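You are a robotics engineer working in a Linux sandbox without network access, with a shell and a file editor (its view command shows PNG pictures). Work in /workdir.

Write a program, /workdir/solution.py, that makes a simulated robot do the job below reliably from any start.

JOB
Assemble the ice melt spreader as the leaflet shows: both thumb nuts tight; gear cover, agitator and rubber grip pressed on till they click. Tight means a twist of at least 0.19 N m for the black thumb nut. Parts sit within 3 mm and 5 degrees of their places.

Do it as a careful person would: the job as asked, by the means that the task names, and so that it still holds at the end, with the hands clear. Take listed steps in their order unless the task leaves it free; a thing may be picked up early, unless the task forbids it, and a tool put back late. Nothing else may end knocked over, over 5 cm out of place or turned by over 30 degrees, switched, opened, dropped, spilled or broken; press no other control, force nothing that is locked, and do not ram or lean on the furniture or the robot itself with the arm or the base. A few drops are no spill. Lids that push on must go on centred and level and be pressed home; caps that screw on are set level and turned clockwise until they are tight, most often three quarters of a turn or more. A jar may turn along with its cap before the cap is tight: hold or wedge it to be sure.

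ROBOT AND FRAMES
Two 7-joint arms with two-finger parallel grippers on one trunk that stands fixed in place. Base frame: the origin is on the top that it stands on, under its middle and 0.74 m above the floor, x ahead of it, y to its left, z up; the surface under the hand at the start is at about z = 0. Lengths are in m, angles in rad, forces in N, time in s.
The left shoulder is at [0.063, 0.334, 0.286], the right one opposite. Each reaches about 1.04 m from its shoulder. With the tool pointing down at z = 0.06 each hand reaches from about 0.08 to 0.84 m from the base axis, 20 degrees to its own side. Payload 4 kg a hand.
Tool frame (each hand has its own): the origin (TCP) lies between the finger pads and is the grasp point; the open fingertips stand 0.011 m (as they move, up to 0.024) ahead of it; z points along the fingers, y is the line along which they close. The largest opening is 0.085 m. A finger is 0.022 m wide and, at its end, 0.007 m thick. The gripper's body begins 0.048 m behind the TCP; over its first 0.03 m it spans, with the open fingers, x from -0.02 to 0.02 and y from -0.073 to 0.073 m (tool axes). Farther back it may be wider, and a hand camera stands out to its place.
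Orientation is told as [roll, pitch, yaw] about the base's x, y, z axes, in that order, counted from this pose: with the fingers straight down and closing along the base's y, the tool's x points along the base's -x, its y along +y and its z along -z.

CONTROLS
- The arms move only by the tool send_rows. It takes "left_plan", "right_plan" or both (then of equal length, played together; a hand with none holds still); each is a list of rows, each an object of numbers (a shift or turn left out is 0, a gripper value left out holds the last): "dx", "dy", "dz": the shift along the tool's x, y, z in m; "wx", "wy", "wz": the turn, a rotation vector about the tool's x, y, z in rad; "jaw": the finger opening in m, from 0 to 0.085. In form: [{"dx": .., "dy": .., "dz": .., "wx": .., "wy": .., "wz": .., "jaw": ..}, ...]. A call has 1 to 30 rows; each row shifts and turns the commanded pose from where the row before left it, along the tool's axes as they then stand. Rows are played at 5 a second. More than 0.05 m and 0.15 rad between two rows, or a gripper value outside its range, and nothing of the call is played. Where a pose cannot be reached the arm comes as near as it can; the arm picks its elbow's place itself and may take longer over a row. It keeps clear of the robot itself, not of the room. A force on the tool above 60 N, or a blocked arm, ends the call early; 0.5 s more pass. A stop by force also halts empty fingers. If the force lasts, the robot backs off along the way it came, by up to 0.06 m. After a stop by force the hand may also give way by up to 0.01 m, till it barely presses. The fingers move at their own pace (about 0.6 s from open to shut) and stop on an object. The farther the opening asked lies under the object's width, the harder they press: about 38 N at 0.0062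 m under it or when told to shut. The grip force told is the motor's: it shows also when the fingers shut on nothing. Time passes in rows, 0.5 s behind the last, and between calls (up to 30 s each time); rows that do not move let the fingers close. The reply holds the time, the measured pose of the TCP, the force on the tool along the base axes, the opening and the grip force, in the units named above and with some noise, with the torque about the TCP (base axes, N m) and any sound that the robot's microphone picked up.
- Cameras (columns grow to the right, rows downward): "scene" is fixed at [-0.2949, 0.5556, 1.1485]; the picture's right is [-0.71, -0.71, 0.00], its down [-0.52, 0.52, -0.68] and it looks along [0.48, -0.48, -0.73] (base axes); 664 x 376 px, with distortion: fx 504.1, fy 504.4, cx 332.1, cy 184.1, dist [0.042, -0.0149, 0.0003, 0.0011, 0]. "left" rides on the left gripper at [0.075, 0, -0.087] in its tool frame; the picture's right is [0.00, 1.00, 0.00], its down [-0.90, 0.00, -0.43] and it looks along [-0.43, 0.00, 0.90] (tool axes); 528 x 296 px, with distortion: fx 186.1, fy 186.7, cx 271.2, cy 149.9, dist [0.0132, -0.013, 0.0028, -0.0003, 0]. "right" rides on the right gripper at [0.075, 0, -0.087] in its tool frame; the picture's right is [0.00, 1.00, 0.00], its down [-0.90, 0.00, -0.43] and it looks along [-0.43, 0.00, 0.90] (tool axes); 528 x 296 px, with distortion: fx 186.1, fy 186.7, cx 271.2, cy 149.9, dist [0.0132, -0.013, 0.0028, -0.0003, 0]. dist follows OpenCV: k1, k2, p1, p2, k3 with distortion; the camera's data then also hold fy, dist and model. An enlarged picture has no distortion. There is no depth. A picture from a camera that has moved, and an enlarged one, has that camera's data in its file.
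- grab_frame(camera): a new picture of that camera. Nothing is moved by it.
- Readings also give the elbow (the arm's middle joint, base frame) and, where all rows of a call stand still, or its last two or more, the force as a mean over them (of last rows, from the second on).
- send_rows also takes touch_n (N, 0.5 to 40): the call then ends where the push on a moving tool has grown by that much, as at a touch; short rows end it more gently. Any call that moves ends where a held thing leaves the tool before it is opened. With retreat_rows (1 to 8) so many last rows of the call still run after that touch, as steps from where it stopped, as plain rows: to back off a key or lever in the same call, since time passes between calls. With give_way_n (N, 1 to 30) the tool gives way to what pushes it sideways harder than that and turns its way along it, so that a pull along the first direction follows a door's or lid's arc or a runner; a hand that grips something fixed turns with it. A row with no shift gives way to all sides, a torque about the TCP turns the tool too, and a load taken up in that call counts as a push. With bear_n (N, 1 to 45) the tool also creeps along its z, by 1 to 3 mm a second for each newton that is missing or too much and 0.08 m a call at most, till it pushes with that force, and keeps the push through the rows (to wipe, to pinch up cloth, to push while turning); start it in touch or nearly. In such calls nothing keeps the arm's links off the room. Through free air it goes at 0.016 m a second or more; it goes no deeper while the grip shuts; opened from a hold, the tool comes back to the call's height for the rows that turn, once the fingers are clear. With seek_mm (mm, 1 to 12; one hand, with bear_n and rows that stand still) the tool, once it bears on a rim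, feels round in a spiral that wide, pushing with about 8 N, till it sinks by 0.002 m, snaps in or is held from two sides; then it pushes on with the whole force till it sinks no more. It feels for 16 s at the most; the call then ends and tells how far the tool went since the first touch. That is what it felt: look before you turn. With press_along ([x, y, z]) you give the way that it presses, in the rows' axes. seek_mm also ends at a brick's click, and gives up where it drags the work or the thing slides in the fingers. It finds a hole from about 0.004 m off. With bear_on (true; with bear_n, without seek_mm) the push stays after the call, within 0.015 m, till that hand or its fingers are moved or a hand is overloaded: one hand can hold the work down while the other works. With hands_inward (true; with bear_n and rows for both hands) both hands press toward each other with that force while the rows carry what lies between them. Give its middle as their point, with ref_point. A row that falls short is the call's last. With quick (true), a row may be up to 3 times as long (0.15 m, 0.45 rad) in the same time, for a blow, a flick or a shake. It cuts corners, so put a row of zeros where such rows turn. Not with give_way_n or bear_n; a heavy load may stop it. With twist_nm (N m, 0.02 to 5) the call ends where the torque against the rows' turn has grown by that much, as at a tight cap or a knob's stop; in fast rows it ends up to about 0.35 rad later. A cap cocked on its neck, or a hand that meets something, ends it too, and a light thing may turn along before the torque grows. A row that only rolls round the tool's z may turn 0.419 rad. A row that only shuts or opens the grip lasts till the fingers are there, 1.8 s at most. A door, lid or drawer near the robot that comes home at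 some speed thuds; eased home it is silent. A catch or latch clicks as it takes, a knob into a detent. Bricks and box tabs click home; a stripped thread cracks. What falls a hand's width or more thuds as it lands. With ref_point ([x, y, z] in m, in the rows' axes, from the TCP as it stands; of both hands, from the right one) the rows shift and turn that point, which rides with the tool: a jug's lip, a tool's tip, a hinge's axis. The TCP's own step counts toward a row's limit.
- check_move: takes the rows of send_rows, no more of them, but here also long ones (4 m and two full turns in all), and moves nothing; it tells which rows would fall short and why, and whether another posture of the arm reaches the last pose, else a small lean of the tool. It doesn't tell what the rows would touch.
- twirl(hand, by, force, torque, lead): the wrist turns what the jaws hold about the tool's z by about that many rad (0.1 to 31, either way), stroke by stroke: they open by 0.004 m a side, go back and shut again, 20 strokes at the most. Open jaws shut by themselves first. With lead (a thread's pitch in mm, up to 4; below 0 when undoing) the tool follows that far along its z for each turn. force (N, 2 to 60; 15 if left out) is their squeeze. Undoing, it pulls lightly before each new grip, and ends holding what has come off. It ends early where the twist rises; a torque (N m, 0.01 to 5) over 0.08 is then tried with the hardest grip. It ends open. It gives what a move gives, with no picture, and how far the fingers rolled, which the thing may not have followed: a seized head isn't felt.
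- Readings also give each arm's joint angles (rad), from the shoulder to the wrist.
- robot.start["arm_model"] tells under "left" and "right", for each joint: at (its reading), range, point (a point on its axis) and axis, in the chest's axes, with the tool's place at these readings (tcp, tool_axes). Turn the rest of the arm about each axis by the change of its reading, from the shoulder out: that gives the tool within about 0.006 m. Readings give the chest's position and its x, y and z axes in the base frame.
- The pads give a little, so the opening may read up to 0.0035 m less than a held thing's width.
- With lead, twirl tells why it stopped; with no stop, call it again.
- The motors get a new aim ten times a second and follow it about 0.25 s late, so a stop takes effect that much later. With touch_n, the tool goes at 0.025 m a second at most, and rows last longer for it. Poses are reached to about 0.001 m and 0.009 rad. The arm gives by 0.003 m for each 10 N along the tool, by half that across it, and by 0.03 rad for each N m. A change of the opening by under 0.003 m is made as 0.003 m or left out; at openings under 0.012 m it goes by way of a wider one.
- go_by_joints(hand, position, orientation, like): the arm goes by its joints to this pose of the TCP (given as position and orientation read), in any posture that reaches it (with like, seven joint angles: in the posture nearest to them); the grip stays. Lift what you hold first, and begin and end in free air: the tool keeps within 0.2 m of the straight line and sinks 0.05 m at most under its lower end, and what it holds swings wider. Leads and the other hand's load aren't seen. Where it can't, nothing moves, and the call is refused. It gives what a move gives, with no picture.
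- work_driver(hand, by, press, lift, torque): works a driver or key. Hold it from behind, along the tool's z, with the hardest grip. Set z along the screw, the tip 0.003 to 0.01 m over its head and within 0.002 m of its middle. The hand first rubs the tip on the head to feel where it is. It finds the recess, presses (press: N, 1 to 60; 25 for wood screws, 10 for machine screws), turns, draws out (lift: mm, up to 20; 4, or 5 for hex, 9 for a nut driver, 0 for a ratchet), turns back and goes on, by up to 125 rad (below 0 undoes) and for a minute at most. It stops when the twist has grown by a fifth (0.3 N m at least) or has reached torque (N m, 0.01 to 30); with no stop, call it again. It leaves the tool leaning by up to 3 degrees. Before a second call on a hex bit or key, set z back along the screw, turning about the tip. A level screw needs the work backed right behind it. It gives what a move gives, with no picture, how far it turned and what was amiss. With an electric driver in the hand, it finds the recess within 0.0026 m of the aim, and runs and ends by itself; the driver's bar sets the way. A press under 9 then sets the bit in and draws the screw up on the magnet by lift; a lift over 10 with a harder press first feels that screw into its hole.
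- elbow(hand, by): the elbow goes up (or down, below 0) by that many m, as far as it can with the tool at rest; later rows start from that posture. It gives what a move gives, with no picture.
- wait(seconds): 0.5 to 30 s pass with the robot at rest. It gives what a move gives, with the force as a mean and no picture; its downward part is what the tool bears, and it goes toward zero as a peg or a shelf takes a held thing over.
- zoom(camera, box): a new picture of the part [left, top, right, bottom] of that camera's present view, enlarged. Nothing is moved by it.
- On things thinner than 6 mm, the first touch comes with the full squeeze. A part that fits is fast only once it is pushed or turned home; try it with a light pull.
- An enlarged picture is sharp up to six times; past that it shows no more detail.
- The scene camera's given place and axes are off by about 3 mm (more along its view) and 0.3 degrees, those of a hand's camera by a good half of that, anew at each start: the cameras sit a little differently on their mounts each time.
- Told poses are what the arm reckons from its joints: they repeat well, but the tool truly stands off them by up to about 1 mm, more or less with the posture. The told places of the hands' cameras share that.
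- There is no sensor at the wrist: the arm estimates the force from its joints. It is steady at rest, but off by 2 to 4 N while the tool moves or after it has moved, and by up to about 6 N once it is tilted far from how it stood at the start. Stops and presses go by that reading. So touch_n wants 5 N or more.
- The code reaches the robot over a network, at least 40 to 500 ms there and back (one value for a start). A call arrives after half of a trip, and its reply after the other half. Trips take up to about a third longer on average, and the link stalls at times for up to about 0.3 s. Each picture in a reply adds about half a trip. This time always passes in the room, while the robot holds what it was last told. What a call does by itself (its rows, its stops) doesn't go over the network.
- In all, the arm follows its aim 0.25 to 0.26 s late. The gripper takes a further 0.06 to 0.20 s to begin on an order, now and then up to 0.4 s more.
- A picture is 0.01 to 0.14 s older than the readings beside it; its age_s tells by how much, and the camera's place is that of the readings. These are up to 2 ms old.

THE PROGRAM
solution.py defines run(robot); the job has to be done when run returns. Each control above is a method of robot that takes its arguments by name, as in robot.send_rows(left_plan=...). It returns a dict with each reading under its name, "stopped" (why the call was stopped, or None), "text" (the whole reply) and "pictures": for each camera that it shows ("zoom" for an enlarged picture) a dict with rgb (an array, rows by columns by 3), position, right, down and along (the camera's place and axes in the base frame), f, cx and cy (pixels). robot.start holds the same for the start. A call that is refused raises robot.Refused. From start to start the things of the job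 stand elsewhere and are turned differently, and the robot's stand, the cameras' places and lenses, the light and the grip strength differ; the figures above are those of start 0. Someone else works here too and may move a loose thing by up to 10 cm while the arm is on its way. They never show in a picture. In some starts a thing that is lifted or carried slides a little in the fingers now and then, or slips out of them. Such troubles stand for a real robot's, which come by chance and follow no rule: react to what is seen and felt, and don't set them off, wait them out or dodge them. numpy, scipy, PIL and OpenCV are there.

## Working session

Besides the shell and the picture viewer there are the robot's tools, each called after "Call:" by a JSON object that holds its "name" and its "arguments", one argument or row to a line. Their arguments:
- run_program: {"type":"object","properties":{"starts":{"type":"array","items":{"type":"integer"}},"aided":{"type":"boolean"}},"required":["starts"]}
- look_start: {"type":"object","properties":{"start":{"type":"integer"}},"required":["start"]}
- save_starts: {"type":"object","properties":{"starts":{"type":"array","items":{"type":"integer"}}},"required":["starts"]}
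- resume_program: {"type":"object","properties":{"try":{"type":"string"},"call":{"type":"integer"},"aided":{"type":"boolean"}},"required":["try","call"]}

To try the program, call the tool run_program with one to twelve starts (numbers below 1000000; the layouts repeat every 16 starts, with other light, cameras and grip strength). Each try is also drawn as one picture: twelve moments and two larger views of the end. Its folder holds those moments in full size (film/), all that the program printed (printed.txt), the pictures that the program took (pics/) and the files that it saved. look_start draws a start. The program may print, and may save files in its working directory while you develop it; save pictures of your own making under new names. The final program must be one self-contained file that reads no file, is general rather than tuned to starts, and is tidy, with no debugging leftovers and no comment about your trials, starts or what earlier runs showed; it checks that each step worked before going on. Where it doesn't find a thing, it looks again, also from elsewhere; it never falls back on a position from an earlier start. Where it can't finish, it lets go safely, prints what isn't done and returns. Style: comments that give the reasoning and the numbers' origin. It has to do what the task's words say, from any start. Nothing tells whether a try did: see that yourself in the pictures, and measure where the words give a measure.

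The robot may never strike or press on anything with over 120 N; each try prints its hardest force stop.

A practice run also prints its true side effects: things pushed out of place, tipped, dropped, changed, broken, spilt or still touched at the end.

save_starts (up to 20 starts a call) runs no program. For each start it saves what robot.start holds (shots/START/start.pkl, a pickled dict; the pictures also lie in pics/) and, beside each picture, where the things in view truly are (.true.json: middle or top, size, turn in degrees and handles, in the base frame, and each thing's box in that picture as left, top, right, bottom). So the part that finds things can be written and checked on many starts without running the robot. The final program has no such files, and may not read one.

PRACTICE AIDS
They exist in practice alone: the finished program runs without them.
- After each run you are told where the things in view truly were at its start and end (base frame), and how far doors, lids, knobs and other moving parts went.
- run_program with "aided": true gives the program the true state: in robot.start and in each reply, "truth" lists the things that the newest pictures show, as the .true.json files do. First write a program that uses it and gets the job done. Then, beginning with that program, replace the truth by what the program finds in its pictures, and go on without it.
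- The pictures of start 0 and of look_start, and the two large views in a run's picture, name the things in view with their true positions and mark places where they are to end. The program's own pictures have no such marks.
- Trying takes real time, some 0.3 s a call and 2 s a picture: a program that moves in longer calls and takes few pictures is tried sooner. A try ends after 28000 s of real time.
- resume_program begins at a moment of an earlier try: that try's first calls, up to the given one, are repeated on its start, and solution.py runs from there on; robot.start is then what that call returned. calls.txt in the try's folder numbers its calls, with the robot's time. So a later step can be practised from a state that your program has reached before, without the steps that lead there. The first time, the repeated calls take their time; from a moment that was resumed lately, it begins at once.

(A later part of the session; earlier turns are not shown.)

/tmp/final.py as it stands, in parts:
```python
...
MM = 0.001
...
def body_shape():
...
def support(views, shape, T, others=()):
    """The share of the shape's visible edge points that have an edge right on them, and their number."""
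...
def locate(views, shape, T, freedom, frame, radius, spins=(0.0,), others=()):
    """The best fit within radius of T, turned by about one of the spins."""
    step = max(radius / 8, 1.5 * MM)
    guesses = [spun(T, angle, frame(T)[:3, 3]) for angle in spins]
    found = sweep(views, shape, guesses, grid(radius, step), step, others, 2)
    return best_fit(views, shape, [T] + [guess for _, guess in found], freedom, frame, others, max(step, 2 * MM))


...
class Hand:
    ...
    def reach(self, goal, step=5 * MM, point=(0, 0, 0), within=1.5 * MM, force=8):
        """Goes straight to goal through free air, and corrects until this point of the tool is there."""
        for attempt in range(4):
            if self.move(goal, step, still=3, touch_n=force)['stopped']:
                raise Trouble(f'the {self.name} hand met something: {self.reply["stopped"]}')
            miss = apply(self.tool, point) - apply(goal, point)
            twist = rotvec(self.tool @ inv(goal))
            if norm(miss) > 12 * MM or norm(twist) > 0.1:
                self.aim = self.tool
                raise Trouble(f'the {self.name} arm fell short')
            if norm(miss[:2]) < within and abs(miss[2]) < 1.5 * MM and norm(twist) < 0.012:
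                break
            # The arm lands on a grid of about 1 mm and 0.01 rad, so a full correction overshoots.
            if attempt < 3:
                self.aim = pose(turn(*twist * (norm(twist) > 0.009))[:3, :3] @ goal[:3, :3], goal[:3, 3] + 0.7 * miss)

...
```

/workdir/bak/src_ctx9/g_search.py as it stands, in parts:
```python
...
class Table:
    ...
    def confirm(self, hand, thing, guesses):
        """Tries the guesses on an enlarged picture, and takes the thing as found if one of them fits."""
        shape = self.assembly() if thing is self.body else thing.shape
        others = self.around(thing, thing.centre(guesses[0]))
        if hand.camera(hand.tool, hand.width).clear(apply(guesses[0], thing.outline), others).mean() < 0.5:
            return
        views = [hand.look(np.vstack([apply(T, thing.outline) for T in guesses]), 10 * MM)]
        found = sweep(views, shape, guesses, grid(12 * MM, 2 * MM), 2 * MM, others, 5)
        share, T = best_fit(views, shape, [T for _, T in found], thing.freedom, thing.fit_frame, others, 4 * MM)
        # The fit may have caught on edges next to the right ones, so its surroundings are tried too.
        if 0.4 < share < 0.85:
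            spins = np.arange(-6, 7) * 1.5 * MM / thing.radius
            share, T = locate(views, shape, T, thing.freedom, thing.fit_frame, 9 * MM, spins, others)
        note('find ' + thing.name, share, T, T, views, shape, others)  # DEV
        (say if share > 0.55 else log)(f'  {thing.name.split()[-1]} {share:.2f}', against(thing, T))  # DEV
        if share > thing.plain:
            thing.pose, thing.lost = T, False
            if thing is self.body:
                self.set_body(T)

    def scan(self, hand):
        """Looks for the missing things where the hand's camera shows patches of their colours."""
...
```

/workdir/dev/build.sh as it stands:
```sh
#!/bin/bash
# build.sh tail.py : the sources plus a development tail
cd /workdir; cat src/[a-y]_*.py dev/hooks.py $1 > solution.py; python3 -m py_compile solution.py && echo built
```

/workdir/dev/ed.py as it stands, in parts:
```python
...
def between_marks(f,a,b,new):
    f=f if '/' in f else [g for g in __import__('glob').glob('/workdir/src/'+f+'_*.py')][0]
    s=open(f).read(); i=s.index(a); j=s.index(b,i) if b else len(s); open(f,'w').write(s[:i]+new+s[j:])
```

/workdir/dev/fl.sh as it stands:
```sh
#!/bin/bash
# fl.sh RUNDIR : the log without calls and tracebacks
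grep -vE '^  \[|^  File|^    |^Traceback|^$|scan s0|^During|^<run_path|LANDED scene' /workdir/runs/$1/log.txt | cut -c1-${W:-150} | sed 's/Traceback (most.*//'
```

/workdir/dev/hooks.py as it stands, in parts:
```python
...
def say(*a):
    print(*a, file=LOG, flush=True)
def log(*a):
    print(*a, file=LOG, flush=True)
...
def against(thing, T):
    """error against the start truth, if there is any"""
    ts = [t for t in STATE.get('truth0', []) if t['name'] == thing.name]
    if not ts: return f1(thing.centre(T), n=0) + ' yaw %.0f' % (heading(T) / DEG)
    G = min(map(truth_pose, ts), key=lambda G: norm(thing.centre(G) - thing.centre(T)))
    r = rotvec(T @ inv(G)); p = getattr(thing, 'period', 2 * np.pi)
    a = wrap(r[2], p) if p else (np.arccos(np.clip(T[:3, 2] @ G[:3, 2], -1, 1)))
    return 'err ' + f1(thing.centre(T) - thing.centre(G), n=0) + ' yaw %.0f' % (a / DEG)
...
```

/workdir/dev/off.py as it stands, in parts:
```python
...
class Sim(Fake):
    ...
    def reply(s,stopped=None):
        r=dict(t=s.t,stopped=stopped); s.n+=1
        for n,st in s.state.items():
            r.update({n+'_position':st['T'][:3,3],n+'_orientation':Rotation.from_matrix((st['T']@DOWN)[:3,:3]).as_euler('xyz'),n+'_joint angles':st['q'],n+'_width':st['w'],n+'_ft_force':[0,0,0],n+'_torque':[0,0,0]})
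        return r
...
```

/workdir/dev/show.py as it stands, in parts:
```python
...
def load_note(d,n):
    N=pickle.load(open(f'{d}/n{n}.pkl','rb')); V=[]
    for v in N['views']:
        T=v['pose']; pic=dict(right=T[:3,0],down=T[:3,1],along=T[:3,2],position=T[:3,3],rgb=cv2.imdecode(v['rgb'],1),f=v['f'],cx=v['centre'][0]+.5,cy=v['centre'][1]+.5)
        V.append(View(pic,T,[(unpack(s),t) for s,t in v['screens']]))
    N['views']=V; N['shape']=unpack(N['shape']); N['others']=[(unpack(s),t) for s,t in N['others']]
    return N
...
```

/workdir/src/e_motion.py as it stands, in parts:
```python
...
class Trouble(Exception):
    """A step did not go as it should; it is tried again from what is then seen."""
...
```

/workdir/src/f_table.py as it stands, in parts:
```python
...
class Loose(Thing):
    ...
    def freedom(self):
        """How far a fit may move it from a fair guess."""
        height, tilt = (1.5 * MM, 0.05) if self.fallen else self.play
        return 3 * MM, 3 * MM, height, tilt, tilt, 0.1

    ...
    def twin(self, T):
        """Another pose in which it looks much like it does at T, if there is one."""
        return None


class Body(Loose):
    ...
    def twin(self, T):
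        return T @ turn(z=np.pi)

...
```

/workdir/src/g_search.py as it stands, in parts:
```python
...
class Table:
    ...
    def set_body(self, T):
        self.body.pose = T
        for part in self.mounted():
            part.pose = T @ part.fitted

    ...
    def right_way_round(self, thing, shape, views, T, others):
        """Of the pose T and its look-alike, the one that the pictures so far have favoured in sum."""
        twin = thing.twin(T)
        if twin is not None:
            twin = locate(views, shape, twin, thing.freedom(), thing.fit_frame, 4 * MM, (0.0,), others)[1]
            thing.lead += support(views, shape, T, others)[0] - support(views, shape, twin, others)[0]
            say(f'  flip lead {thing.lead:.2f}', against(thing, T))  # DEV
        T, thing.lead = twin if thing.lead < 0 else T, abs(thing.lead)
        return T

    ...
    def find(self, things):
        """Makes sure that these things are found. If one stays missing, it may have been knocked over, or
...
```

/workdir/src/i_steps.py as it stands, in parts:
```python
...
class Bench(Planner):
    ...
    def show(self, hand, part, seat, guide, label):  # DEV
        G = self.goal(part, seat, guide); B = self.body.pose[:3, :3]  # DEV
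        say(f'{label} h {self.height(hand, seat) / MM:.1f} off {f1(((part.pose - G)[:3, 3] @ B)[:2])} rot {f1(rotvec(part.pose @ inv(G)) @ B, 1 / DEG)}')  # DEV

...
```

View /tmp/a.png

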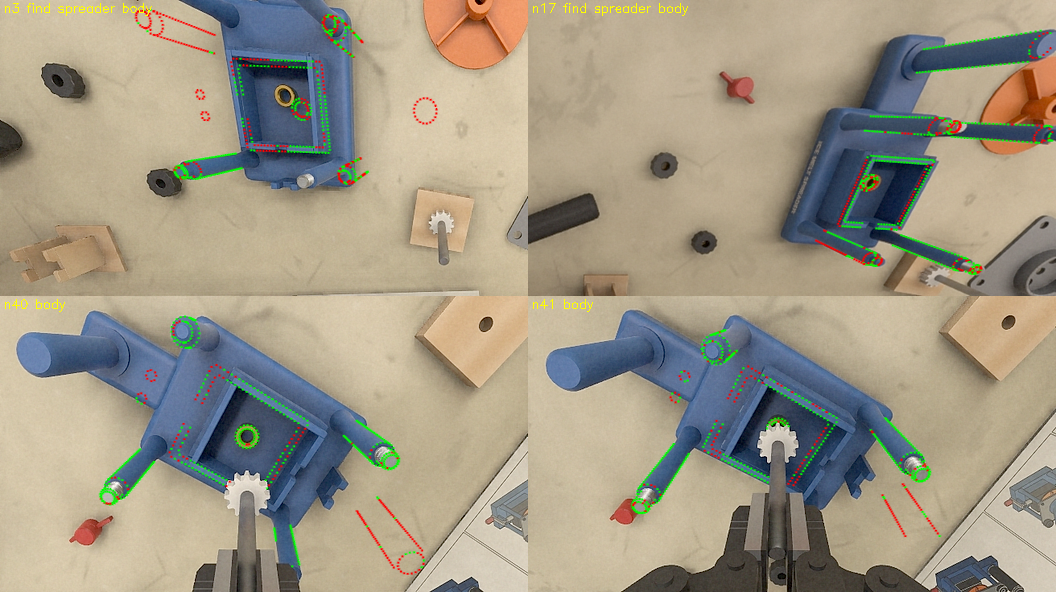

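```bash
cd /workdir && cat > /tmp/t.py <<'EOF'
import sys, re, glob
sys.argv = sys.argv[:1]
exec(open('/workdir/dev/show.py').read())
body = Body('spreader body', body_shape(), 'blue', 360)
out = []
for d in sorted(glob.glob('runs/08[348]_start*') + glob.glob('runs/100_start*')):
    L = open(d + '/log.txt').read()
    for m in re.finditer(r'n(\d+) find spreader body s(0\.\d+|1\.00)', L):
        if float(m[2]) < 0.66: continue
        try: N = load_note(d, m[1])
        except FileNotFoundError: continue
        v, sh, T, o = N['views'], N['shape'], N['T'], N['others']
        def other(T): return locate(v, sh, body.twin(T), body.freedom(), body.fit_frame, 4 * MM, (0.0,), o)
        s0 = support(v, sh, T, o)[0]
        W = other(T)[1]; s1 = support(v, sh, W, o)[0]
        T2 = other(W)[1]; s2 = support(v, sh, T2, o)[0]
        print(d[5:], m[1], len(sh.members), '%.2f %.2f %.2f  lead %.2f -> %.2f' % (s0, s1, s2, s0 - s1, max(s0, s2) - s1))
EOF
python3 /tmp/t.py | awk '$NF<0.13 || $3>1 || $NF-$(NF-2)>0.02'; grep -c . /dev/null; grep -E "^  body|flip" runs/100_start393/log.txt
```

```text
083_start349 19 1 0.68 0.82 0.94  lead -0.13 -> 0.12
083_start350 3 1 0.78 0.92 0.78  lead -0.14 -> -0.14
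083_start352 123 5 0.75 0.64 0.74  lead 0.11 -> 0.11
083_start352 130 5 0.75 0.57 0.75  lead 0.18 -> 0.18
083_start353 3 1 0.94 0.82 0.94  lead 0.11 -> 0.11
083_start357 3 1 0.90 0.78 0.90  lead 0.12 -> 0.12
084_start360 86 5 0.67 0.58 0.68  lead 0.09 -> 0.11
084_start360 89 5 0.76 0.69 0.77  lead 0.08 -> 0.08
084_start365 110 7 0.87 0.57 0.86  lead 0.29 -> 0.29
088_start374 3 1 0.67 0.88 0.67  lead -0.21 -> -0.21
088_start377 27 1 0.84 0.77 0.84  lead 0.07 -> 0.07
100_start384 19 1 0.77 0.93 0.75  lead -0.16 -> -0.16
100_start389 3 1 0.92 0.82 0.92  lead 0.10 -> 0.10
100_start390 17 1 0.69 0.73 0.90  lead -0.04 -> 0.17
100_start393 3 1 0.75 0.94 0.74  lead -0.18 -> -0.18
100_start393 88 5 0.76 0.49 0.76  lead 0.27 -> 0.27
100_start394 14 1 0.89 0.77 0.89  lead 0.12 -> 0.12
100_start395 3 1 0.72 0.87 0.72  lead -0.15 -> -0.15
0
  body 0.75 405 -64 61 yaw -176
  flip lead -0.18 405 -64 61 yaw -176
  flip lead 0.13 177 -130 18 yaw 79
  flip lead 0.07 282 -170 16 yaw 3
  flip lead 0.19 176 -130 18 yaw 79
  body 0.65 352 -66 60 yaw 4
  body 0.34 332 -86 62 yaw 10
  body 0.75 353 -70 61 yaw 5
  flip lead 0.27 353 -70 61 yaw 5
  flip lead 0.15 282 -170 15 yaw 3
```

```bash
cd /workdir && python3 - <<'EOF'
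import sys; sys.path.insert(0,'/workdir/dev'); from ed import *
between_marks('g', "        twin = thing.twin(T)\n", "        T, thing.lead = twin if", '''        if thing.twin(T) is None:
            return T

        def turned_round(T):
            return locate(views, shape, thing.twin(T), thing.freedom(), thing.fit_frame, 4 * MM, (0.0,), others)[1]

        # A fit that is a little off would lose against a good one of its twin. Going there and back mends it.
        twin = turned_round(T)
        own, mended, other = (support(views, shape, fit, others)[0] for fit in (T, turned_round(twin), twin))
        thing.lead += max(own, mended) - other
        say(f'  flip lead {thing.lead:.2f}', against(thing, T))  # DEV
''')
sub('i', '''        self.set_body(T)

    def look_at_body''', '''        # Its posts stand alike both ways round, so till the crank is in, every look has a say in that.
        self.set_body(T if self.parts[1].fitted is not None else self.right_way_round(self.body, shape, views, T, others))
        if self.body.pose is not T:
            raise Trouble('the spreader body stands the other way round')

    def look_at_body''')
EOF
grep -n "def right_way_round" -A18 src/g_search.py
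cat > /tmp/t.py <<'EOF'
import sys, re, glob, time
sys.argv = sys.argv[:1]
exec(open('/workdir/dev/show.py').read())
body = Body('spreader body', body_shape(), 'blue', 360)
for d in sorted(glob.glob('runs/088_start*') + glob.glob('runs/100_start*')):
    L = open(d + '/log.txt').read(); L = L[:L.find('== gear cover')]
    out = []; t = time.time()
    for m in list(re.finditer(r'n(\d+) body s(0\.\d+|1\.00)', L))[:9]:
        try: N = load_note(d, m[1])
        except FileNotFoundError: continue
        v, sh, T, o = N['views'], N['shape'], N['T'], N['others']
        def other(T): return locate(v, sh, body.twin(T), body.freedom(), body.fit_frame, 4 * MM, (0.0,), o)[1]
        W = other(T); s0, s2, s1 = (support(v, sh, X, o)[0] for X in (T, other(W), W))
        out.append('%.2f' % (max(s0, s2) - s1))
    print(d[5:], ' '.join(out), '%.1fs' % (time.time() - t))
EOF
python3 /tmp/t.py
```

```text
143:    def right_way_round(self, thing, shape, views, T, others):
144-        """Of the pose T and its look-alike, the one that the pictures so far have favoured in sum."""
145-        if thing.twin(T) is None:
146-            return T
147-
148-        def turned_round(T):
149-            return locate(views, shape, thing.twin(T), thing.freedom(), thing.fit_frame, 4 * MM, (0.0,), others)[1]
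150-
151-        # A fit that is a little off would lose against a good one of its twin. Going there and back mends it.
152-        twin = turned_round(T)
153-        own, mended, other = (support(views, shape, fit, others)[0] for fit in (T, turned_round(twin), twin))
154-        thing.lead += max(own, mended) - other
155-        say(f'  flip lead {thing.lead:.2f}', against(thing, T))  # DEV
156-        T, thing.lead = twin if thing.lead < 0 else T, abs(thing.lead)
157-        return T
158-
159-    def confirm(self, hand, thing, guesses):
160-        """Tries the guesses on an enlarged picture, and takes the thing as found if one of them fits."""
161-        shape = self.assembly() if thing is self.body else thing.shape
088_start372 0.23 0.23 0.22 0.09 0.08 0.05 0.08 3.1s
088_start373 0.14 0.19 0.20 0.18 0.14 0.11 0.05 0.09 3.5s
088_start374 0.19 0.14 0.21 0.17 0.21 0.38 3.0s
088_start375 0.13 0.14 0.17 0.15 0.17 0.26 2.9s
088_start376 0.24 0.23 0.27 0.14 0.09 0.04 0.05 3.2s
088_start377 0.12 0.10 0.15 0.19 0.14 0.04 0.09 3.1s
088_start378 0.14 0.13 0.19 0.09 0.05 0.05 0.06 3.1s
088_start379 0.09 0.09 0.10 0.12 0.07 0.04 0.10 3.0s
088_start380 0.16 0.15 0.22 0.16 0.10 0.07 0.07 3.2s
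088_start381 0.25 0.23 0.32 0.17 0.18 0.22 2.8s
088_start382 0.16 0.18 0.18 0.11 0.08 0.01 0.12 3.2s
088_start383 0.13 0.15 0.18 0.21 0.10 0.08 0.05 0.11 3.5s
100_start384 0.24 0.25 0.31 0.11 0.10 0.05 0.06 3.2s
100_start385 0.20 0.21 0.24 0.14 0.12 0.03 0.05 3.3s
100_start386 0.21 0.21 0.23 0.14 0.10 0.05 0.10 3.3s
100_start387 0.13 0.25 0.23 0.19 0.12 0.11 0.03 0.08 3.6s
100_start388 0.12 0.12 0.16 0.10 0.06 0.05 0.06 3.4s
100_start389 0.16 0.25 0.25 0.30 0.12 0.10 0.04 0.09 3.7s
100_start390 -0.21 -0.19 -0.25 -0.10 -0.09 -0.10 -0.10 -0.11 -0.10 3.8s
100_start391 0.21 0.24 0.24 0.15 0.19 0.28 3.0s
100_start392 0.16 0.15 0.18 0.13 0.08 0.03 0.09 3.2s
100_start393 0.23 0.22 0.28 0.17 0.11 0.05 0.07 0.10 3.6s
100_start394 0.19 0.18 0.18 0.06 0.03 0.03 0.04 3.3s
100_start395 0.19 0.19 0.26 0.11 0.10 0.04 0.08 3.4s
```

```bash
cd /workdir && python3 - <<'EOF'
import sys; sys.path.insert(0,'/workdir/dev'); from ed import *
sub('e', '''hand met something: {self.reply["stopped"]}')''', '''hand met something')''')
sub('i', '''        self.set_body(T if self.parts[1].fitted is not None else self.right_way_round(self.body, shape, views, T, others))
''', '''        self.set_body(self.right_way_round(self.body, shape, views, T, others) if self.parts[1].fitted is None else T)
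''')
EOF
for d in runs/100_*; do n=$(basename $d); echo "$n: $(dev/fl.sh $n | sed -n '/== rubber grip/,/== hopper:/p' | grep -E '^  83|^seat|^pressed|MISHAP' | sed -E 's/ off.*//; s/  83 //; s/touch h /t/; s/free h /f/; s/firm h /F/; s/seat h /S/; s/pressed ([0-9]+) (True|False) h /P\1\2:/; s/MISHAP.*/M/' | tr '\n' ' ') | $(grep -h '^grip ' $d/log.txt | sed -E 's/grip ([0-9]+) idle [-0-9.]+ twists/\1:/; s/Fz.*//' | tr '\n' '|')"; done; python3 dev/final.py && dev/build.sh dev/tail0.py && rm -rf bak/src_v4 && cp -r src bak/src_v4; df -h /workdir | tail -1
```

```text
100_start384: t81.1 F70.2 S2.3 P20True:1.1  | 29: 0.21 0.21 0.20 0.35 |28: 0.04 0.05 0.24 0.37 0.21 |
100_start385: f80.3 F66.7 S50.4 P20True:0.3  | 28: 0.24 0.04 0.24 0.33 0.45 |29: 0.00 0.09 0.22 0.26 0.28 |
100_start386: t79.9 F68.1 S0.6 P20True:-0.8  | 44: 0.42 0.44 |44: 0.13 0.16 0.26 0.47 |
100_start387: f81.3 F66.7 S2.5 P20False:2.5 P33True:0.9  | 35: 0.19 0.08 0.17 0.36 0.32 |36: -0.05 0.24 0.14 0.24 0.34 |
100_start388: t81.7 F71.2 S1.9 P20True:0.7  | 40: -0.02 0.15 0.34 0.28 |40: 0.07 0.17 0.35 0.58 |
100_start389: f80.0 F67.1 S2.1 P20True:1.3  | 32: 0.20 0.21 0.40 |32: 0.04 0.12 0.24 0.26 0.27 |
100_start390:  | 
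100_start391: t80.6 F69.1 S51.1 P20True:0.2  | 31: 0.05 0.10 0.14 0.04 0.39 0.26 |31: 0.05 0.18 0.03 0.17 0.26 0.30 |
100_start392: t81.7 F82.0 t81.6 F81.6 f79.3 F66.8 S60.3 P20True:-2.1  | 34: 0.17 0.23 0.22 0.20 0.52 |33: 0.28 0.31 0.29 |
100_start393: f80.9 F66.6 S1.7 P20True:1.3  | 33: 0.05 0.22 0.08 0.19 0.24 0.49 |32: 0.22 0.28 0.29 |
100_start394: f81.3 F67.0 S20.7 P20False:1.7 P33True:0.5  | 44: 0.16 0.18 0.18 0.24 0.21 0.40 |44: 0.17 0.10 0.22 0.41 |
100_start395: M f80.5 F67.8 S44.2 P20True:0.2  | 36: 0.18 0.22 0.24 0.28 |36: 0.19 0.09 0.05 0.22 0.32 0.28 |
undefined set()
unused set()
attributes never read {'reply'}
  in twin unused set() {'T'}
  in usable unused set() {'hold'}
  in misses unused set() {'T'}
  in squeezed unused set() {'width', 'direction'}
  in asides unused set() {'guide'}
  in asides unused set() {'guide'}
2730 lines; 0 over 120
built
/dev/vda        252G   18G   64G  22% /
```

Call:
{"name": "run_program", "arguments": {
  "starts": [390,396,397,398,399,400,401,402,403,404,405,406]
}}

```text
start 390: the program ran to its end; ended at 1766 s after 874 calls; force stops 0; side effects: none; picture: runs/101_start390/film.png
truly, at the start (base frame, m): spreader body middle [0.341, 0.303, 0.061], turned -4.0 degrees; gear spindle middle [0.477, 0.43, 0.064], turned -100.0 degrees; gear crank middle [0.593, -0.037, 0.025], turned 82.0 degrees; spinner disc middle [0.301, 0.458, 0.011], turned 40.0 degrees; hopper deck middle [0.479, 0.574, 0.009], turned -114.0 degrees; flow disc middle [0.178, 0.39, 0.01], turned -130.0 degrees; hopper middle [0.559, -0.173, 0.04], turned -86.0 degrees; lump sieve middle [0.145, 0.028, 0.012], turned 26.0 degrees; gear cover middle [0.131, 0.547, 0.018], turned -100.0 degrees; black thumb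 nut middle [0.354, 0.102, 0.008], turned -63.0 degrees; black thumb nut middle [0.439, 0.16, 0.008], turned -57.0 degrees; agitator middle [0.283, 0.164, 0.009], turned 55.0 degrees; rubber grip middle [0.41, -0.008, 0.015], turned 111.0 degrees; spindle holder middle [0.477, 0.43, 0.008], turned -100.0 degrees; spreader leaflet middle [0.661, 0.266, 0.133], turned -88.0 degrees; crank rest middle [0.51, 0.053, 0.027], turned -90.0 degrees
truly, at the end (base frame, m): spreader body middle [0.342, 0.305, 0.061], turned -7.0 degrees; gear spindle middle [0.368, 0.302, 0.084], turned -128.0 degrees; gear crank middle [0.427, 0.295, 0.038], turned -6.0 degrees; spinner disc middle [0.367, 0.302, 0.097], turned -7.0 degrees; hopper deck middle [0.368, 0.301, 0.118], turned -7.0 degrees; flow disc middle [0.367, 0.302, 0.123], turned 173.0 degrees; hopper middle [0.368, 0.301, 0.154], turned 131.0 degrees; lump sieve middle [0.368, 0.301, 0.184], turned 113.0 degrees; gear cover middle [0.375, 0.301, 0.068], turned -7.0 degrees; black thumb nut middle [0.424, 0.336, 0.121], turned -125.0 degrees; black thumb nut middle [0.312, 0.268, 0.121], turned -61.0 degrees; agitator middle [0.368, 0.302, 0.142], turned -8.0 degrees; rubber grip middle [0.264, 0.314, 0.073], turned -144.0 degrees; spindle holder middle [0.477, 0.43, 0.008], turned -100.0 degrees; spreader leaflet middle [0.661, 0.266, 0.133], turned -88.0 degrees; crank rest middle [0.51, 0.053, 0.027], turned -90.0 degrees
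Mishap: the spinner disc is turned.
Mishap: the right arm finds no free way.
Mishap: the right arm finds no free way.
Mishap: the flow disc is turned.
The spreader is assembled.

start 396: the program ran to its end; ended at 1666 s after 771 calls; force stops 0; side effects: none; picture: runs/101_start396/film.png
truly, at the start (base frame, m): spreader body middle [0.262, -0.124, 0.061], turned 66.0 degrees; gear spindle middle [0.166, 0.037, 0.064], turned -53.0 degrees; gear crank middle [0.296, -0.457, 0.025], turned -139.0 degrees; spinner disc middle [0.061, 0.172, 0.011], turned 125.0 degrees; hopper deck middle [0.237, 0.298, 0.009], turned -156.0 degrees; flow disc middle [0.407, -0.193, 0.01], turned -153.0 degrees; hopper middle [0.695, -0.384, 0.04], turned -156.0 degrees; lump sieve middle [0.525, -0.469, 0.012], turned -64.0 degrees; gear cover middle [0.098, -0.09, 0.018], turned 134.0 degrees; black thumb nut middle [0.171, -0.347, 0.008], turned -178.0 degrees; black thumb nut middle [0.404, -0.039, 0.008], turned 116.0 degrees; agitator middle [0.283, -0.282, 0.009], turned -91.0 degrees; rubber grip middle [0.461, -0.349, 0.015], turned -118.0 degrees; spreader leaflet middle [0.523, 0.06, 0.133], turned -44.0 degrees; crank rest middle [0.535, -0.168, 0.027], turned -45.0 degrees
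truly, at the end (base frame, m): spreader body middle [0.26, -0.125, 0.061], turned 63.0 degrees; gear spindle middle [0.272, -0.101, 0.084], turned -177.0 degrees; gear crank middle [0.3, -0.049, 0.038], turned 63.0 degrees; spinner disc middle [0.272, -0.102, 0.097], turned -118.0 degrees; hopper deck middle [0.273, -0.102, 0.118], turned 62.0 degrees; flow disc middle [0.272, -0.102, 0.123], turned -118.0 degrees; hopper middle [0.273, -0.101, 0.154], turned 72.0 degrees; lump sieve middle [0.272, -0.101, 0.184], turned 3.0 degrees; gear cover middle [0.275, -0.095, 0.068], turned 63.0 degrees; black thumb nut middle [0.261, -0.037, 0.121], turned -91.0 degrees; black thumb nut middle [0.284, -0.166, 0.121], turned 126.0 degrees; agitator middle [0.272, -0.101, 0.142], turned -117.0 degrees; rubber grip middle [0.225, -0.194, 0.073], turned -59.0 degrees; spindle holder middle [0.166, 0.037, 0.008], turned -53.0 degrees; spreader leaflet middle [0.523, 0.06, 0.133], turned -44.0 degrees; crank rest middle [0.535, -0.168, 0.027], turned -45.0 degrees
Mishap: the left arm finds no free way.
Mishap: the left arm finds no free way.
Mishap: the left arm finds no free way.
The spreader is assembled.

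start 397: the program ran to its end; ended at 1450 s after 720 calls; force stops 0; side effects: none; picture: runs/101_start397/film.png
truly, at the start (base frame, m): spreader body middle [0.265, -0.3, 0.061], turned 3.0 degrees; gear spindle middle [0.543, -0.023, 0.064], turned -121.0 degrees; gear crank middle [0.189, -0.394, 0.025], turned 179.0 degrees; spinner disc middle [0.254, 0.085, 0.011], turned 139.0 degrees; hopper deck middle [0.409, 0.108, 0.009], turned 175.0 degrees; flow disc middle [0.371, -0.019, 0.01], turned -125.0 degrees; hopper middle [0.576, -0.663, 0.04], turned -145.0 degrees; lump sieve middle [0.28, -0.572, 0.012], turned -119.0 degrees; gear cover middle [0.35, -0.119, 0.018], turned 40.0 degrees; black thumb nut middle [0.21, -0.035, 0.008], turned -33.0 degrees; black thumb nut middle [0.444, -0.147, 0.008], turned 119.0 degrees; agitator middle [0.492, -0.208, 0.009], turned 102.0 degrees; rubber grip middle [0.423, -0.482, 0.015], turned -84.0 degrees; crank rest middle [0.51, -0.447, 0.027], turned -90.0 degrees; spreader leaflet middle [0.671, -0.313, 0.133], turned -86.0 degrees; spindle holder middle [0.543, -0.023, 0.008], turned -121.0 degrees
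truly, at the end (base frame, m): spreader body middle [0.264, -0.294, 0.061], turned 2.0 degrees; gear spindle middle [0.29, -0.293, 0.084], turned -148.0 degrees; gear crank middle [0.35, -0.291, 0.038], turned 2.0 degrees; spinner disc middle [0.29, -0.293, 0.097], turned 92.0 degrees; hopper deck middle [0.291, -0.294, 0.118], turned 2.0 degrees; flow disc middle [0.291, -0.292, 0.123], turned 1.0 degrees; hopper middle [0.291, -0.293, 0.154], turned 68.0 degrees; lump sieve middle [0.291, -0.293, 0.184], turned -58.0 degrees; gear cover middle [0.297, -0.293, 0.068], turned 2.0 degrees; black thumb nut middle [0.341, -0.252, 0.121], turned 39.0 degrees; black thumb nut middle [0.24, -0.335, 0.121], turned 72.0 degrees; agitator middle [0.29, -0.293, 0.142], turned -178.0 degrees; rubber grip middle [0.186, -0.297, 0.073], turned 103.0 degrees; crank rest middle [0.51, -0.447, 0.027], turned -90.0 degrees; spreader leaflet middle [0.671, -0.313, 0.133], turned -86.0 degrees
Mishap: the gear cover is not where it was.
The spreader is assembled.

start 398: the program ran to its end; ended at 1430 s after 686 calls; force stops 0; side effects: none; picture: runs/101_start398/film.png
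truly, at the start (base frame, m): spreader body middle [0.3, -0.155, 0.061], turned -34.0 degrees; gear spindle middle [0.307, 0.055, 0.064], turned -69.0 degrees; gear crank middle [0.383, -0.559, 0.025], turned -141.0 degrees; spinner disc middle [0.166, -0.048, 0.011], turned -131.0 degrees; hopper deck middle [0.096, 0.133, 0.009], turned -179.0 degrees; flow disc middle [0.509, -0.168, 0.01], turned 179.0 degrees; hopper middle [0.726, -0.342, 0.04], turned -35.0 degrees; lump sieve middle [0.537, -0.507, 0.012], turned -112.0 degrees; gear cover middle [0.08, -0.132, 0.018], turned 59.0 degrees; black thumb nut middle [0.286, -0.338, 0.008], turned -28.0 degrees; black thumb nut middle [0.322, -0.418, 0.008], turned -126.0 degrees; agitator middle [0.443, -0.13, 0.009], turned 110.0 degrees; rubber grip middle [0.386, -0.393, 0.015], turned -53.0 degrees; spreader leaflet middle [0.555, 0.029, 0.133], turned -45.0 degrees; spindle holder middle [0.307, 0.055, 0.008], turned -69.0 degrees; crank rest middle [0.606, -0.238, 0.027], turned -45.0 degrees
truly, at the end (base frame, m): spreader body middle [0.3, -0.155, 0.061], turned -35.0 degrees; gear spindle middle [0.321, -0.17, 0.084], turned 115.0 degrees; gear crank middle [0.371, -0.204, 0.038], turned -34.0 degrees; spinner disc middle [0.322, -0.17, 0.097], turned 144.0 degrees; hopper deck middle [0.322, -0.171, 0.118], turned 145.0 degrees; flow disc middle [0.322, -0.17, 0.123], turned 145.0 degrees; hopper middle [0.322, -0.17, 0.154], turned 170.0 degrees; lump sieve middle [0.322, -0.17, 0.184], turned 84.0 degrees; gear cover middle [0.327, -0.174, 0.068], turned -35.0 degrees; black thumb nut middle [0.387, -0.167, 0.121], turned 50.0 degrees; black thumb nut middle [0.256, -0.172, 0.121], turned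 -9.0 degrees; agitator middle [0.321, -0.17, 0.142], turned 145.0 degrees; rubber grip middle [0.236, -0.11, 0.073], turned 100.0 degrees; spindle holder middle [0.307, 0.055, 0.008], turned -69.0 degrees; spreader leaflet middle [0.555, 0.029, 0.133], turned -45.0 degrees; crank rest middle [0.606, -0.238, 0.027], turned -45.0 degrees
The spreader is assembled.

start 399: the program ran to its end; ended at 2155 s after 895 calls; force stops 0; side effects: none; picture: runs/101_start399/film.png
truly, at the start (base frame, m): spreader body middle [0.169, 0.162, 0.061], turned 121.0 degrees; gear spindle middle [0.404, 0.359, 0.064], turned -91.0 degrees; gear crank middle [0.274, -0.107, 0.025], turned 106.0 degrees; spinner disc middle [0.202, 0.586, 0.011], turned 117.0 degrees; hopper deck middle [0.471, 0.49, 0.009], turned -84.0 degrees; flow disc middle [0.368, 0.214, 0.01], turned -112.0 degrees; hopper middle [0.343, -0.313, 0.04], turned -72.0 degrees; lump sieve middle [0.062, -0.153, 0.012], turned -90.0 degrees; gear cover middle [0.177, 0.338, 0.018], turned 88.0 degrees; black thumb nut middle [0.224, 0.008, 0.008], turned -38.0 degrees; black thumb nut middle [0.204, 0.443, 0.008], turned 111.0 degrees; agitator middle [0.301, 0.109, 0.009], turned 124.0 degrees; rubber grip middle [0.31, -0.013, 0.015], turned 0.0 degrees; crank rest middle [0.41, -0.047, 0.027], turned -90.0 degrees; spreader leaflet middle [0.572, 0.15, 0.133], turned -92.0 degrees; spindle holder middle [0.404, 0.359, 0.008], turned -91.0 degrees
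truly, at the end (base frame, m): spreader body middle [0.168, 0.158, 0.061], turned 169.0 degrees; gear crank middle [0.084, 0.175, 0.038], turned 169.0 degrees; spinner disc middle [0.142, 0.163, 0.097], turned -11.0 degrees; hopper deck middle [0.142, 0.163, 0.118], turned 169.0 degrees; flow disc middle [0.142, 0.163, 0.123], turned -12.0 degrees; hopper middle [0.142, 0.163, 0.154], turned -170.0 degrees; lump sieve middle [0.142, 0.163, 0.184], turned -71.0 degrees; gear cover middle [0.136, 0.165, 0.068], turned 169.0 degrees; black thumb nut middle [0.201, 0.193, 0.121], turned 69.0 degrees; black thumb nut middle [0.084, 0.134, 0.121], turned -43.0 degrees; agitator middle [0.142, 0.163, 0.142], turned 169.0 degrees; rubber grip middle [0.245, 0.143, 0.073], turned 4.0 degrees; spindle holder middle [0.404, 0.359, 0.008], turned -91.0 degrees; crank rest middle [0.41, -0.047, 0.027], turned -90.0 degrees
Mishap: the gear spindle is turned.
Mishap: the spinner disc has slipped out.
Mishap: the spinner disc is turned.
The spreader is assembled.

start 400: the program ran to its end; ended at 1556 s after 740 calls; force stops 0; side effects: none; picture: runs/101_start400/film.png
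truly, at the start (base frame, m): spreader body middle [0.309, -0.196, 0.061], turned -92.0 degrees; gear spindle middle [0.467, -0.07, 0.064], turned -58.0 degrees; gear crank middle [0.263, -0.377, 0.025], turned 137.0 degrees; spinner disc middle [0.167, 0.142, 0.011], turned 95.0 degrees; hopper deck middle [0.501, 0.118, 0.009], turned 27.0 degrees; flow disc middle [0.347, -0.012, 0.01], turned 160.0 degrees; hopper middle [0.523, -0.592, 0.04], turned 112.0 degrees; lump sieve middle [0.305, -0.511, 0.012], turned -122.0 degrees; gear cover middle [0.242, 0.029, 0.018], turned 12.0 degrees; black thumb nut middle [0.502, -0.167, 0.008], turned 109.0 degrees; black thumb nut middle [0.139, -0.34, 0.008], turned -110.0 degrees; agitator middle [0.432, -0.142, 0.009], turned -160.0 degrees; rubber grip middle [0.216, -0.149, 0.015], turned -89.0 degrees; spindle holder middle [0.467, -0.07, 0.008], turned -58.0 degrees; spreader leaflet middle [0.633, -0.212, 0.133], turned -90.0 degrees; crank rest middle [0.46, -0.397, 0.027], turned -90.0 degrees
truly, at the end (base frame, m): spreader body middle [0.308, -0.196, 0.061], turned -95.0 degrees; gear crank middle [0.3, -0.281, 0.038], turned -95.0 degrees; spinner disc middle [0.305, -0.222, 0.097], turned -5.0 degrees; hopper deck middle [0.305, -0.222, 0.118], turned 85.0 degrees; flow disc middle [0.305, -0.222, 0.123], turned -95.0 degrees; hopper middle [0.306, -0.222, 0.154], turned -40.0 degrees; lump sieve middle [0.306, -0.222, 0.184], turned -65.0 degrees; gear cover middle [0.305, -0.229, 0.068], turned -95.0 degrees; black thumb nut middle [0.27, -0.166, 0.121], turned -177.0 degrees; black thumb nut middle [0.34, -0.277, 0.121], turned -144.0 degrees; agitator middle [0.305, -0.222, 0.142], turned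 -97.0 degrees; rubber grip middle [0.315, -0.118, 0.073], turned 40.0 degrees; spindle holder middle [0.467, -0.07, 0.008], turned -58.0 degrees; crank rest middle [0.46, -0.397, 0.027], turned -90.0 degrees; spreader leaflet middle [0.633, -0.212, 0.133], turned -90.0 degrees
Mishap: the spreader body is not where it was.
The spreader is assembled.

start 401: the program ran to its end; ended at 2222 s after 1034 calls; force stops 0; side effects: none; picture: runs/101_start401/film.png
truly, at the start (base frame, m): spreader body middle [0.43, -0.114, 0.061], turned 8.0 degrees; gear spindle middle [0.377, 0.18, 0.064], turned -91.0 degrees; gear crank middle [0.511, -0.264, 0.038], turned -86.0 degrees; spinner disc middle [0.336, 0.417, 0.011], turned -147.0 degrees; hopper deck middle [0.522, 0.261, 0.009], turned -8.0 degrees; flow disc middle [0.397, 0.038, 0.01], turned -37.0 degrees; hopper middle [0.571, -0.444, 0.04], turned -81.0 degrees; lump sieve middle [0.304, -0.509, 0.012], turned -154.0 degrees; gear cover middle [0.163, -0.013, 0.018], turned -54.0 degrees; black thumb nut middle [0.306, -0.009, 0.008], turned -158.0 degrees; black thumb nut middle [0.142, 0.163, 0.008], turned -104.0 degrees; agitator middle [0.222, -0.186, 0.009], turned 98.0 degrees; rubber grip middle [0.383, -0.334, 0.015], turned 41.0 degrees; crank rest middle [0.51, -0.251, 0.027], turned -86.0 degrees; spindle holder middle [0.377, 0.18, 0.008], turned -91.0 degrees; spreader leaflet middle [0.666, -0.036, 0.133], turned -91.0 degrees
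truly, at the end (base frame, m): spreader body middle [0.429, -0.115, 0.061], turned 6.0 degrees; gear crank middle [0.514, -0.107, 0.038], turned 6.0 degrees; spinner disc middle [0.455, -0.113, 0.097], turned 8.0 degrees; hopper deck middle [0.455, -0.113, 0.118], turned -174.0 degrees; flow disc middle [0.455, -0.113, 0.123], turned -173.0 degrees; hopper middle [0.455, -0.112, 0.154], turned 12.0 degrees; lump sieve middle [0.455, -0.112, 0.184], turned 6.0 degrees; gear cover middle [0.462, -0.112, 0.068], turned 6.0 degrees; black thumb nut middle [0.407, -0.158, 0.121], turned 61.0 degrees; black thumb nut middle [0.502, -0.068, 0.121], turned 138.0 degrees; agitator middle [0.455, -0.113, 0.142], turned -174.0 degrees; rubber grip middle [0.351, -0.123, 0.073], turned -174.0 degrees; spreader leaflet middle [0.666, -0.036, 0.133], turned -91.0 degrees; crank rest middle [0.51, -0.251, 0.027], turned -86.0 degrees; spindle holder middle [0.377, 0.18, 0.008], turned -91.0 degrees
Mishap: the gear spindle is not home.
Mishap: the gear crank has slipped out.
Mishap: the black thumb nut has slid in the fingers.
Mishap: the black thumb nut is not where it was.
Mishap: the flow disc is turned.
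Mishap: the hopper is not where it was.
The spreader is assembled.

start 402: the program ran to its end; ended at 1620 s after 739 calls; force stops 0; side effects: none; picture: runs/101_start402/film.png
truly, at the start (base frame, m): spreader body middle [0.373, -0.178, 0.061], turned 136.0 degrees; gear spindle middle [0.338, 0.029, 0.064], turned -47.0 degrees; gear crank middle [0.445, -0.347, 0.025], turned 31.0 degrees; spinner disc middle [0.071, 0.172, 0.011], turned -86.0 degrees; hopper deck middle [0.218, 0.238, 0.009], turned 158.0 degrees; flow disc middle [0.075, -0.097, 0.01], turned -39.0 degrees; hopper middle [0.688, -0.429, 0.04], turned 83.0 degrees; lump sieve middle [0.49, -0.629, 0.012], turned 161.0 degrees; gear cover middle [0.217, -0.021, 0.018], turned 88.0 degrees; black thumb nut middle [0.099, -0.189, 0.008], turned 57.0 degrees; black thumb nut middle [0.142, -0.063, 0.008], turned 25.0 degrees; agitator middle [0.369, -0.409, 0.009], turned -137.0 degrees; rubber grip middle [0.219, -0.361, 0.015], turned 9.0 degrees; spreader leaflet middle [0.526, 0.064, 0.133], turned -47.0 degrees; spindle holder middle [0.338, 0.029, 0.008], turned -47.0 degrees; crank rest middle [0.606, -0.238, 0.027], turned -45.0 degrees
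truly, at the end (base frame, m): spreader body middle [0.37, -0.178, 0.061], turned 135.0 degrees; gear spindle middle [0.351, -0.16, 0.084], turned 135.0 degrees; gear crank middle [0.31, -0.117, 0.038], turned 135.0 degrees; spinner disc middle [0.351, -0.16, 0.097], turned 135.0 degrees; hopper deck middle [0.351, -0.159, 0.118], turned -45.0 degrees; flow disc middle [0.351, -0.16, 0.123], turned 136.0 degrees; hopper middle [0.351, -0.159, 0.154], turned -52.0 degrees; lump sieve middle [0.351, -0.16, 0.184], turned 45.0 degrees; gear cover middle [0.346, -0.155, 0.068], turned 135.0 degrees; black thumb nut middle [0.286, -0.151, 0.121], turned -160.0 degrees; black thumb nut middle [0.416, -0.168, 0.121], turned 1.0 degrees; agitator middle [0.351, -0.16, 0.142], turned -46.0 degrees; rubber grip middle [0.425, -0.234, 0.073], turned -80.0 degrees; spindle holder middle [0.337, 0.029, 0.008], turned -47.0 degrees; spreader leaflet middle [0.526, 0.064, 0.133], turned -47.0 degrees; crank rest middle [0.606, -0.238, 0.027], turned -45.0 degrees
Mishap: the gear spindle is turned.
Mishap: the spinner disc is not where it was.
Mishap: the spinner disc is turned.
Mishap: the lump sieve is turned.
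The spreader is assembled.

start 403: the program ran to its end; ended at 1558 s after 685 calls; force stops 0; side effects: none; picture: runs/101_start403/film.png
truly, at the start (base frame, m): spreader body middle [0.379, 0.228, 0.061], turned 114.0 degrees; gear spindle middle [0.451, 0.389, 0.064], turned -85.0 degrees; gear crank middle [0.385, -0.115, 0.025], turned 107.0 degrees; spinner disc middle [0.228, 0.533, 0.011], turned 73.0 degrees; hopper deck middle [0.403, 0.622, 0.009], turned 61.0 degrees; flow disc middle [0.299, 0.38, 0.01], turned -178.0 degrees; hopper middle [0.623, -0.199, 0.04], turned -109.0 degrees; lump sieve middle [0.221, -0.289, 0.012], turned -26.0 degrees; gear cover middle [0.149, 0.178, 0.018], turned 155.0 degrees; black thumb nut middle [0.211, 0.319, 0.008], turned 116.0 degrees; agitator middle [0.519, 0.053, 0.009], turned 11.0 degrees; rubber grip middle [0.481, -0.264, 0.015], turned -5.0 degrees; crank rest middle [0.51, -0.047, 0.027], turned -90.0 degrees; spindle holder middle [0.451, 0.389, 0.008], turned -85.0 degrees; spreader leaflet middle [0.671, 0.138, 0.133], turned -90.0 degrees
truly, at the end (base frame, m): spreader body middle [0.374, 0.232, 0.061], turned 85.0 degrees; gear spindle middle [0.375, 0.257, 0.084], turned -125.0 degrees; gear crank middle [0.381, 0.317, 0.038], turned 85.0 degrees; spinner disc middle [0.376, 0.257, 0.097], turned -8.0 degrees; hopper deck middle [0.375, 0.258, 0.118], turned 86.0 degrees; flow disc middle [0.376, 0.257, 0.123], turned 85.0 degrees; hopper middle [0.375, 0.258, 0.154], turned -69.0 degrees; lump sieve middle [0.375, 0.258, 0.184], turned 175.0 degrees; gear cover middle [0.376, 0.265, 0.068], turned 85.0 degrees; black thumb nut middle [0.411, 0.203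, 0.121], turned 131.0 degrees; black thumb nut middle [0.34, 0.313, 0.121], turned -139.0 degrees; agitator middle [0.375, 0.257, 0.142], turned 85.0 degrees; rubber grip middle [0.367, 0.154, 0.073], turned -64.0 degrees; spindle holder middle [0.451, 0.389, 0.008], turned -85.0 degrees; spreader leaflet middle [0.671, 0.138, 0.133], turned -90.0 degrees; crank rest middle [0.51, -0.047, 0.027], turned -90.0 degrees
The spreader is assembled.

start 404: the program ran to its end; ended at 1832 s after 869 calls; force stops 0; side effects: none; picture: runs/101_start404/film.png
truly, at the start (base frame, m): spreader body middle [0.238, -0.208, 0.061], turned -72.0 degrees; gear spindle middle [0.33, -0.027, 0.064], turned -62.0 degrees; gear crank middle [0.302, -0.45, 0.025], turned -95.0 degrees; spinner disc middle [0.184, 0.219, 0.011], turned -11.0 degrees; hopper deck middle [0.561, 0.274, 0.009], turned 30.0 degrees; flow disc middle [0.428, -0.103, 0.01], turned 106.0 degrees; hopper middle [0.551, -0.564, 0.04], turned -131.0 degrees; lump sieve middle [0.073, -0.501, 0.012], turned -97.0 degrees; gear cover middle [0.16, 0.045, 0.018], turned 141.0 degrees; black thumb nut middle [0.287, 0.097, 0.008], turned 122.0 degrees; black thumb nut middle [0.196, -0.06, 0.008], turned -76.0 degrees; agitator middle [0.045, -0.157, 0.009], turned -93.0 degrees; rubber grip middle [0.179, -0.372, 0.015], turned -7.0 degrees; spreader leaflet middle [0.618, -0.143, 0.133], turned -86.0 degrees; spindle holder middle [0.33, -0.027, 0.008], turned -62.0 degrees; crank rest middle [0.46, -0.297, 0.027], turned -90.0 degrees
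truly, at the end (base frame, m): spreader body middle [0.24, -0.209, 0.061], turned -74.0 degrees; gear crank middle [0.264, -0.292, 0.038], turned -73.0 degrees; spinner disc middle [0.247, -0.235, 0.097], turned 14.0 degrees; hopper deck middle [0.247, -0.235, 0.118], turned -74.0 degrees; flow disc middle [0.247, -0.235, 0.123], turned 108.0 degrees; hopper middle [0.248, -0.235, 0.154], turned 105.0 degrees; lump sieve middle [0.247, -0.235, 0.184], turned 17.0 degrees; gear cover middle [0.249, -0.241, 0.068], turned -74.0 degrees; black thumb nut middle [0.194, -0.196, 0.121], turned 106.0 degrees; black thumb nut middle [0.3, -0.273, 0.121], turned -143.0 degrees; agitator middle [0.247, -0.235, 0.142], turned 106.0 degrees; rubber grip middle [0.218, -0.135, 0.073], turned 61.0 degrees; crank rest middle [0.46, -0.297, 0.027], turned -90.0 degrees; spindle holder middle [0.33, -0.026, 0.008], turned -62.0 degrees; spreader leaflet middle [0.618, -0.143, 0.133], turned -86.0 degrees
Mishap: the gear crank has slipped out.
Mishap: the spreader body is not where it was.
The spreader is assembled.

start 405: the program ran to its end; ended at 1466 s after 686 calls; force stops 0; side effects: none; picture: runs/101_start405/film.png
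truly, at the start (base frame, m): spreader body middle [0.435, -0.201, 0.061], turned -7.0 degrees; gear spindle middle [0.418, -0.022, 0.064], turned -97.0 degrees; gear crank middle [0.28, -0.361, 0.025], turned 149.0 degrees; spinner disc middle [0.144, 0.155, 0.011], turned 155.0 degrees; hopper deck middle [0.544, 0.219, 0.009], turned 157.0 degrees; flow disc middle [0.531, 0.076, 0.01], turned -96.0 degrees; hopper middle [0.532, -0.491, 0.04], turned -143.0 degrees; lump sieve middle [0.22, -0.561, 0.012], turned 21.0 degrees; gear cover middle [0.228, -0.222, 0.018], turned -151.0 degrees; black thumb nut middle [0.306, -0.067, 0.008], turned 127.0 degrees; black thumb nut middle [0.384, -0.354, 0.008], turned -28.0 degrees; agitator middle [0.399, -0.522, 0.009], turned -8.0 degrees; rubber grip middle [0.133, -0.103, 0.015], turned 7.0 degrees; spindle holder middle [0.418, -0.022, 0.008], turned -97.0 degrees; crank rest middle [0.51, -0.347, 0.027], turned -90.0 degrees; spreader leaflet middle [0.682, -0.164, 0.133], turned -90.0 degrees
truly, at the end (base frame, m): spreader body middle [0.434, -0.2, 0.061], turned -35.0 degrees; gear spindle middle [0.456, -0.214, 0.084], turned 55.0 degrees; gear crank middle [0.505, -0.249, 0.038], turned -35.0 degrees; spinner disc middle [0.456, -0.215, 0.097], turned -35.0 degrees; hopper deck middle [0.455, -0.214, 0.118], turned 145.0 degrees; flow disc middle [0.456, -0.214, 0.123], turned 146.0 degrees; hopper middle [0.456, -0.215, 0.154], turned -58.0 degrees; lump sieve middle [0.456, -0.215, 0.184], turned 25.0 degrees; gear cover middle [0.461, -0.219, 0.068], turned -35.0 degrees; black thumb nut middle [0.39, -0.218, 0.121], turned 5.0 degrees; black thumb nut middle [0.521, -0.212, 0.121], turned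 -68.0 degrees; agitator middle [0.456, -0.214, 0.142], turned -35.0 degrees; rubber grip middle [0.37, -0.155, 0.073], turned 175.0 degrees; spreader leaflet middle [0.682, -0.164, 0.133], turned -90.0 degrees; crank rest middle [0.51, -0.347, 0.027], turned -90.0 degrees; spindle holder middle [0.418, -0.022, 0.008], turned -97.0 degrees
Mishap: the spinner disc is not where it was.
The spreader is assembled.

start 406: the program ran to its end; ended at 1632 s after 774 calls; force stops 0; side effects: none; picture: runs/101_start406/film.png
truly, at the start (base frame, m): spreader body middle [0.341, 0.303, 0.061], turned -4.0 degrees; gear spindle middle [0.477, 0.43, 0.064], turned -100.0 degrees; gear crank middle [0.593, -0.037, 0.025], turned 82.0 degrees; spinner disc middle [0.301, 0.458, 0.011], turned 40.0 degrees; hopper deck middle [0.479, 0.574, 0.009], turned -114.0 degrees; flow disc middle [0.178, 0.39, 0.01], turned -130.0 degrees; hopper middle [0.559, -0.173, 0.04], turned -86.0 degrees; lump sieve middle [0.145, 0.028, 0.012], turned 26.0 degrees; gear cover middle [0.131, 0.547, 0.018], turned -100.0 degrees; black thumb nut middle [0.354, 0.102, 0.008], turned -63.0 degrees; black thumb nut middle [0.439, 0.16, 0.008], turned -57.0 degrees; agitator middle [0.283, 0.164, 0.009], turned 55.0 degrees; rubber grip middle [0.41, -0.008, 0.015], turned 111.0 degrees; spindle holder middle [0.477, 0.43, 0.008], turned -100.0 degrees; spreader leaflet middle [0.661, 0.266, 0.133], turned -88.0 degrees; crank rest middle [0.51, 0.053, 0.027], turned -90.0 degrees
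truly, at the end (base frame, m): spreader body middle [0.343, 0.306, 0.061], turned -5.0 degrees; gear spindle middle [0.369, 0.303, 0.084], turned -126.0 degrees; gear crank middle [0.429, 0.298, 0.038], turned -5.0 degrees; spinner disc middle [0.369, 0.304, 0.097], turned -6.0 degrees; hopper deck middle [0.369, 0.304, 0.118], turned 175.0 degrees; flow disc middle [0.369, 0.304, 0.123], turned 177.0 degrees; hopper middle [0.37, 0.303, 0.154], turned 132.0 degrees; lump sieve middle [0.37, 0.303, 0.184], turned 84.0 degrees; gear cover middle [0.376, 0.303, 0.068], turned -5.0 degrees; black thumb nut middle [0.313, 0.268, 0.121], turned -31.0 degrees; black thumb nut middle [0.424, 0.338, 0.121], turned -86.0 degrees; agitator middle [0.369, 0.304, 0.142], turned -6.0 degrees; rubber grip middle [0.265, 0.313, 0.073], turned -143.0 degrees; spindle holder middle [0.476, 0.43, 0.008], turned -100.0 degrees; spreader leaflet middle [0.661, 0.266, 0.133], turned -88.0 degrees; crank rest middle [0.51, 0.053, 0.027], turned -90.0 degrees
Mishap: the right arm finds no free way.
Mishap: the right arm finds no free way.
The spreader is assembled.
```

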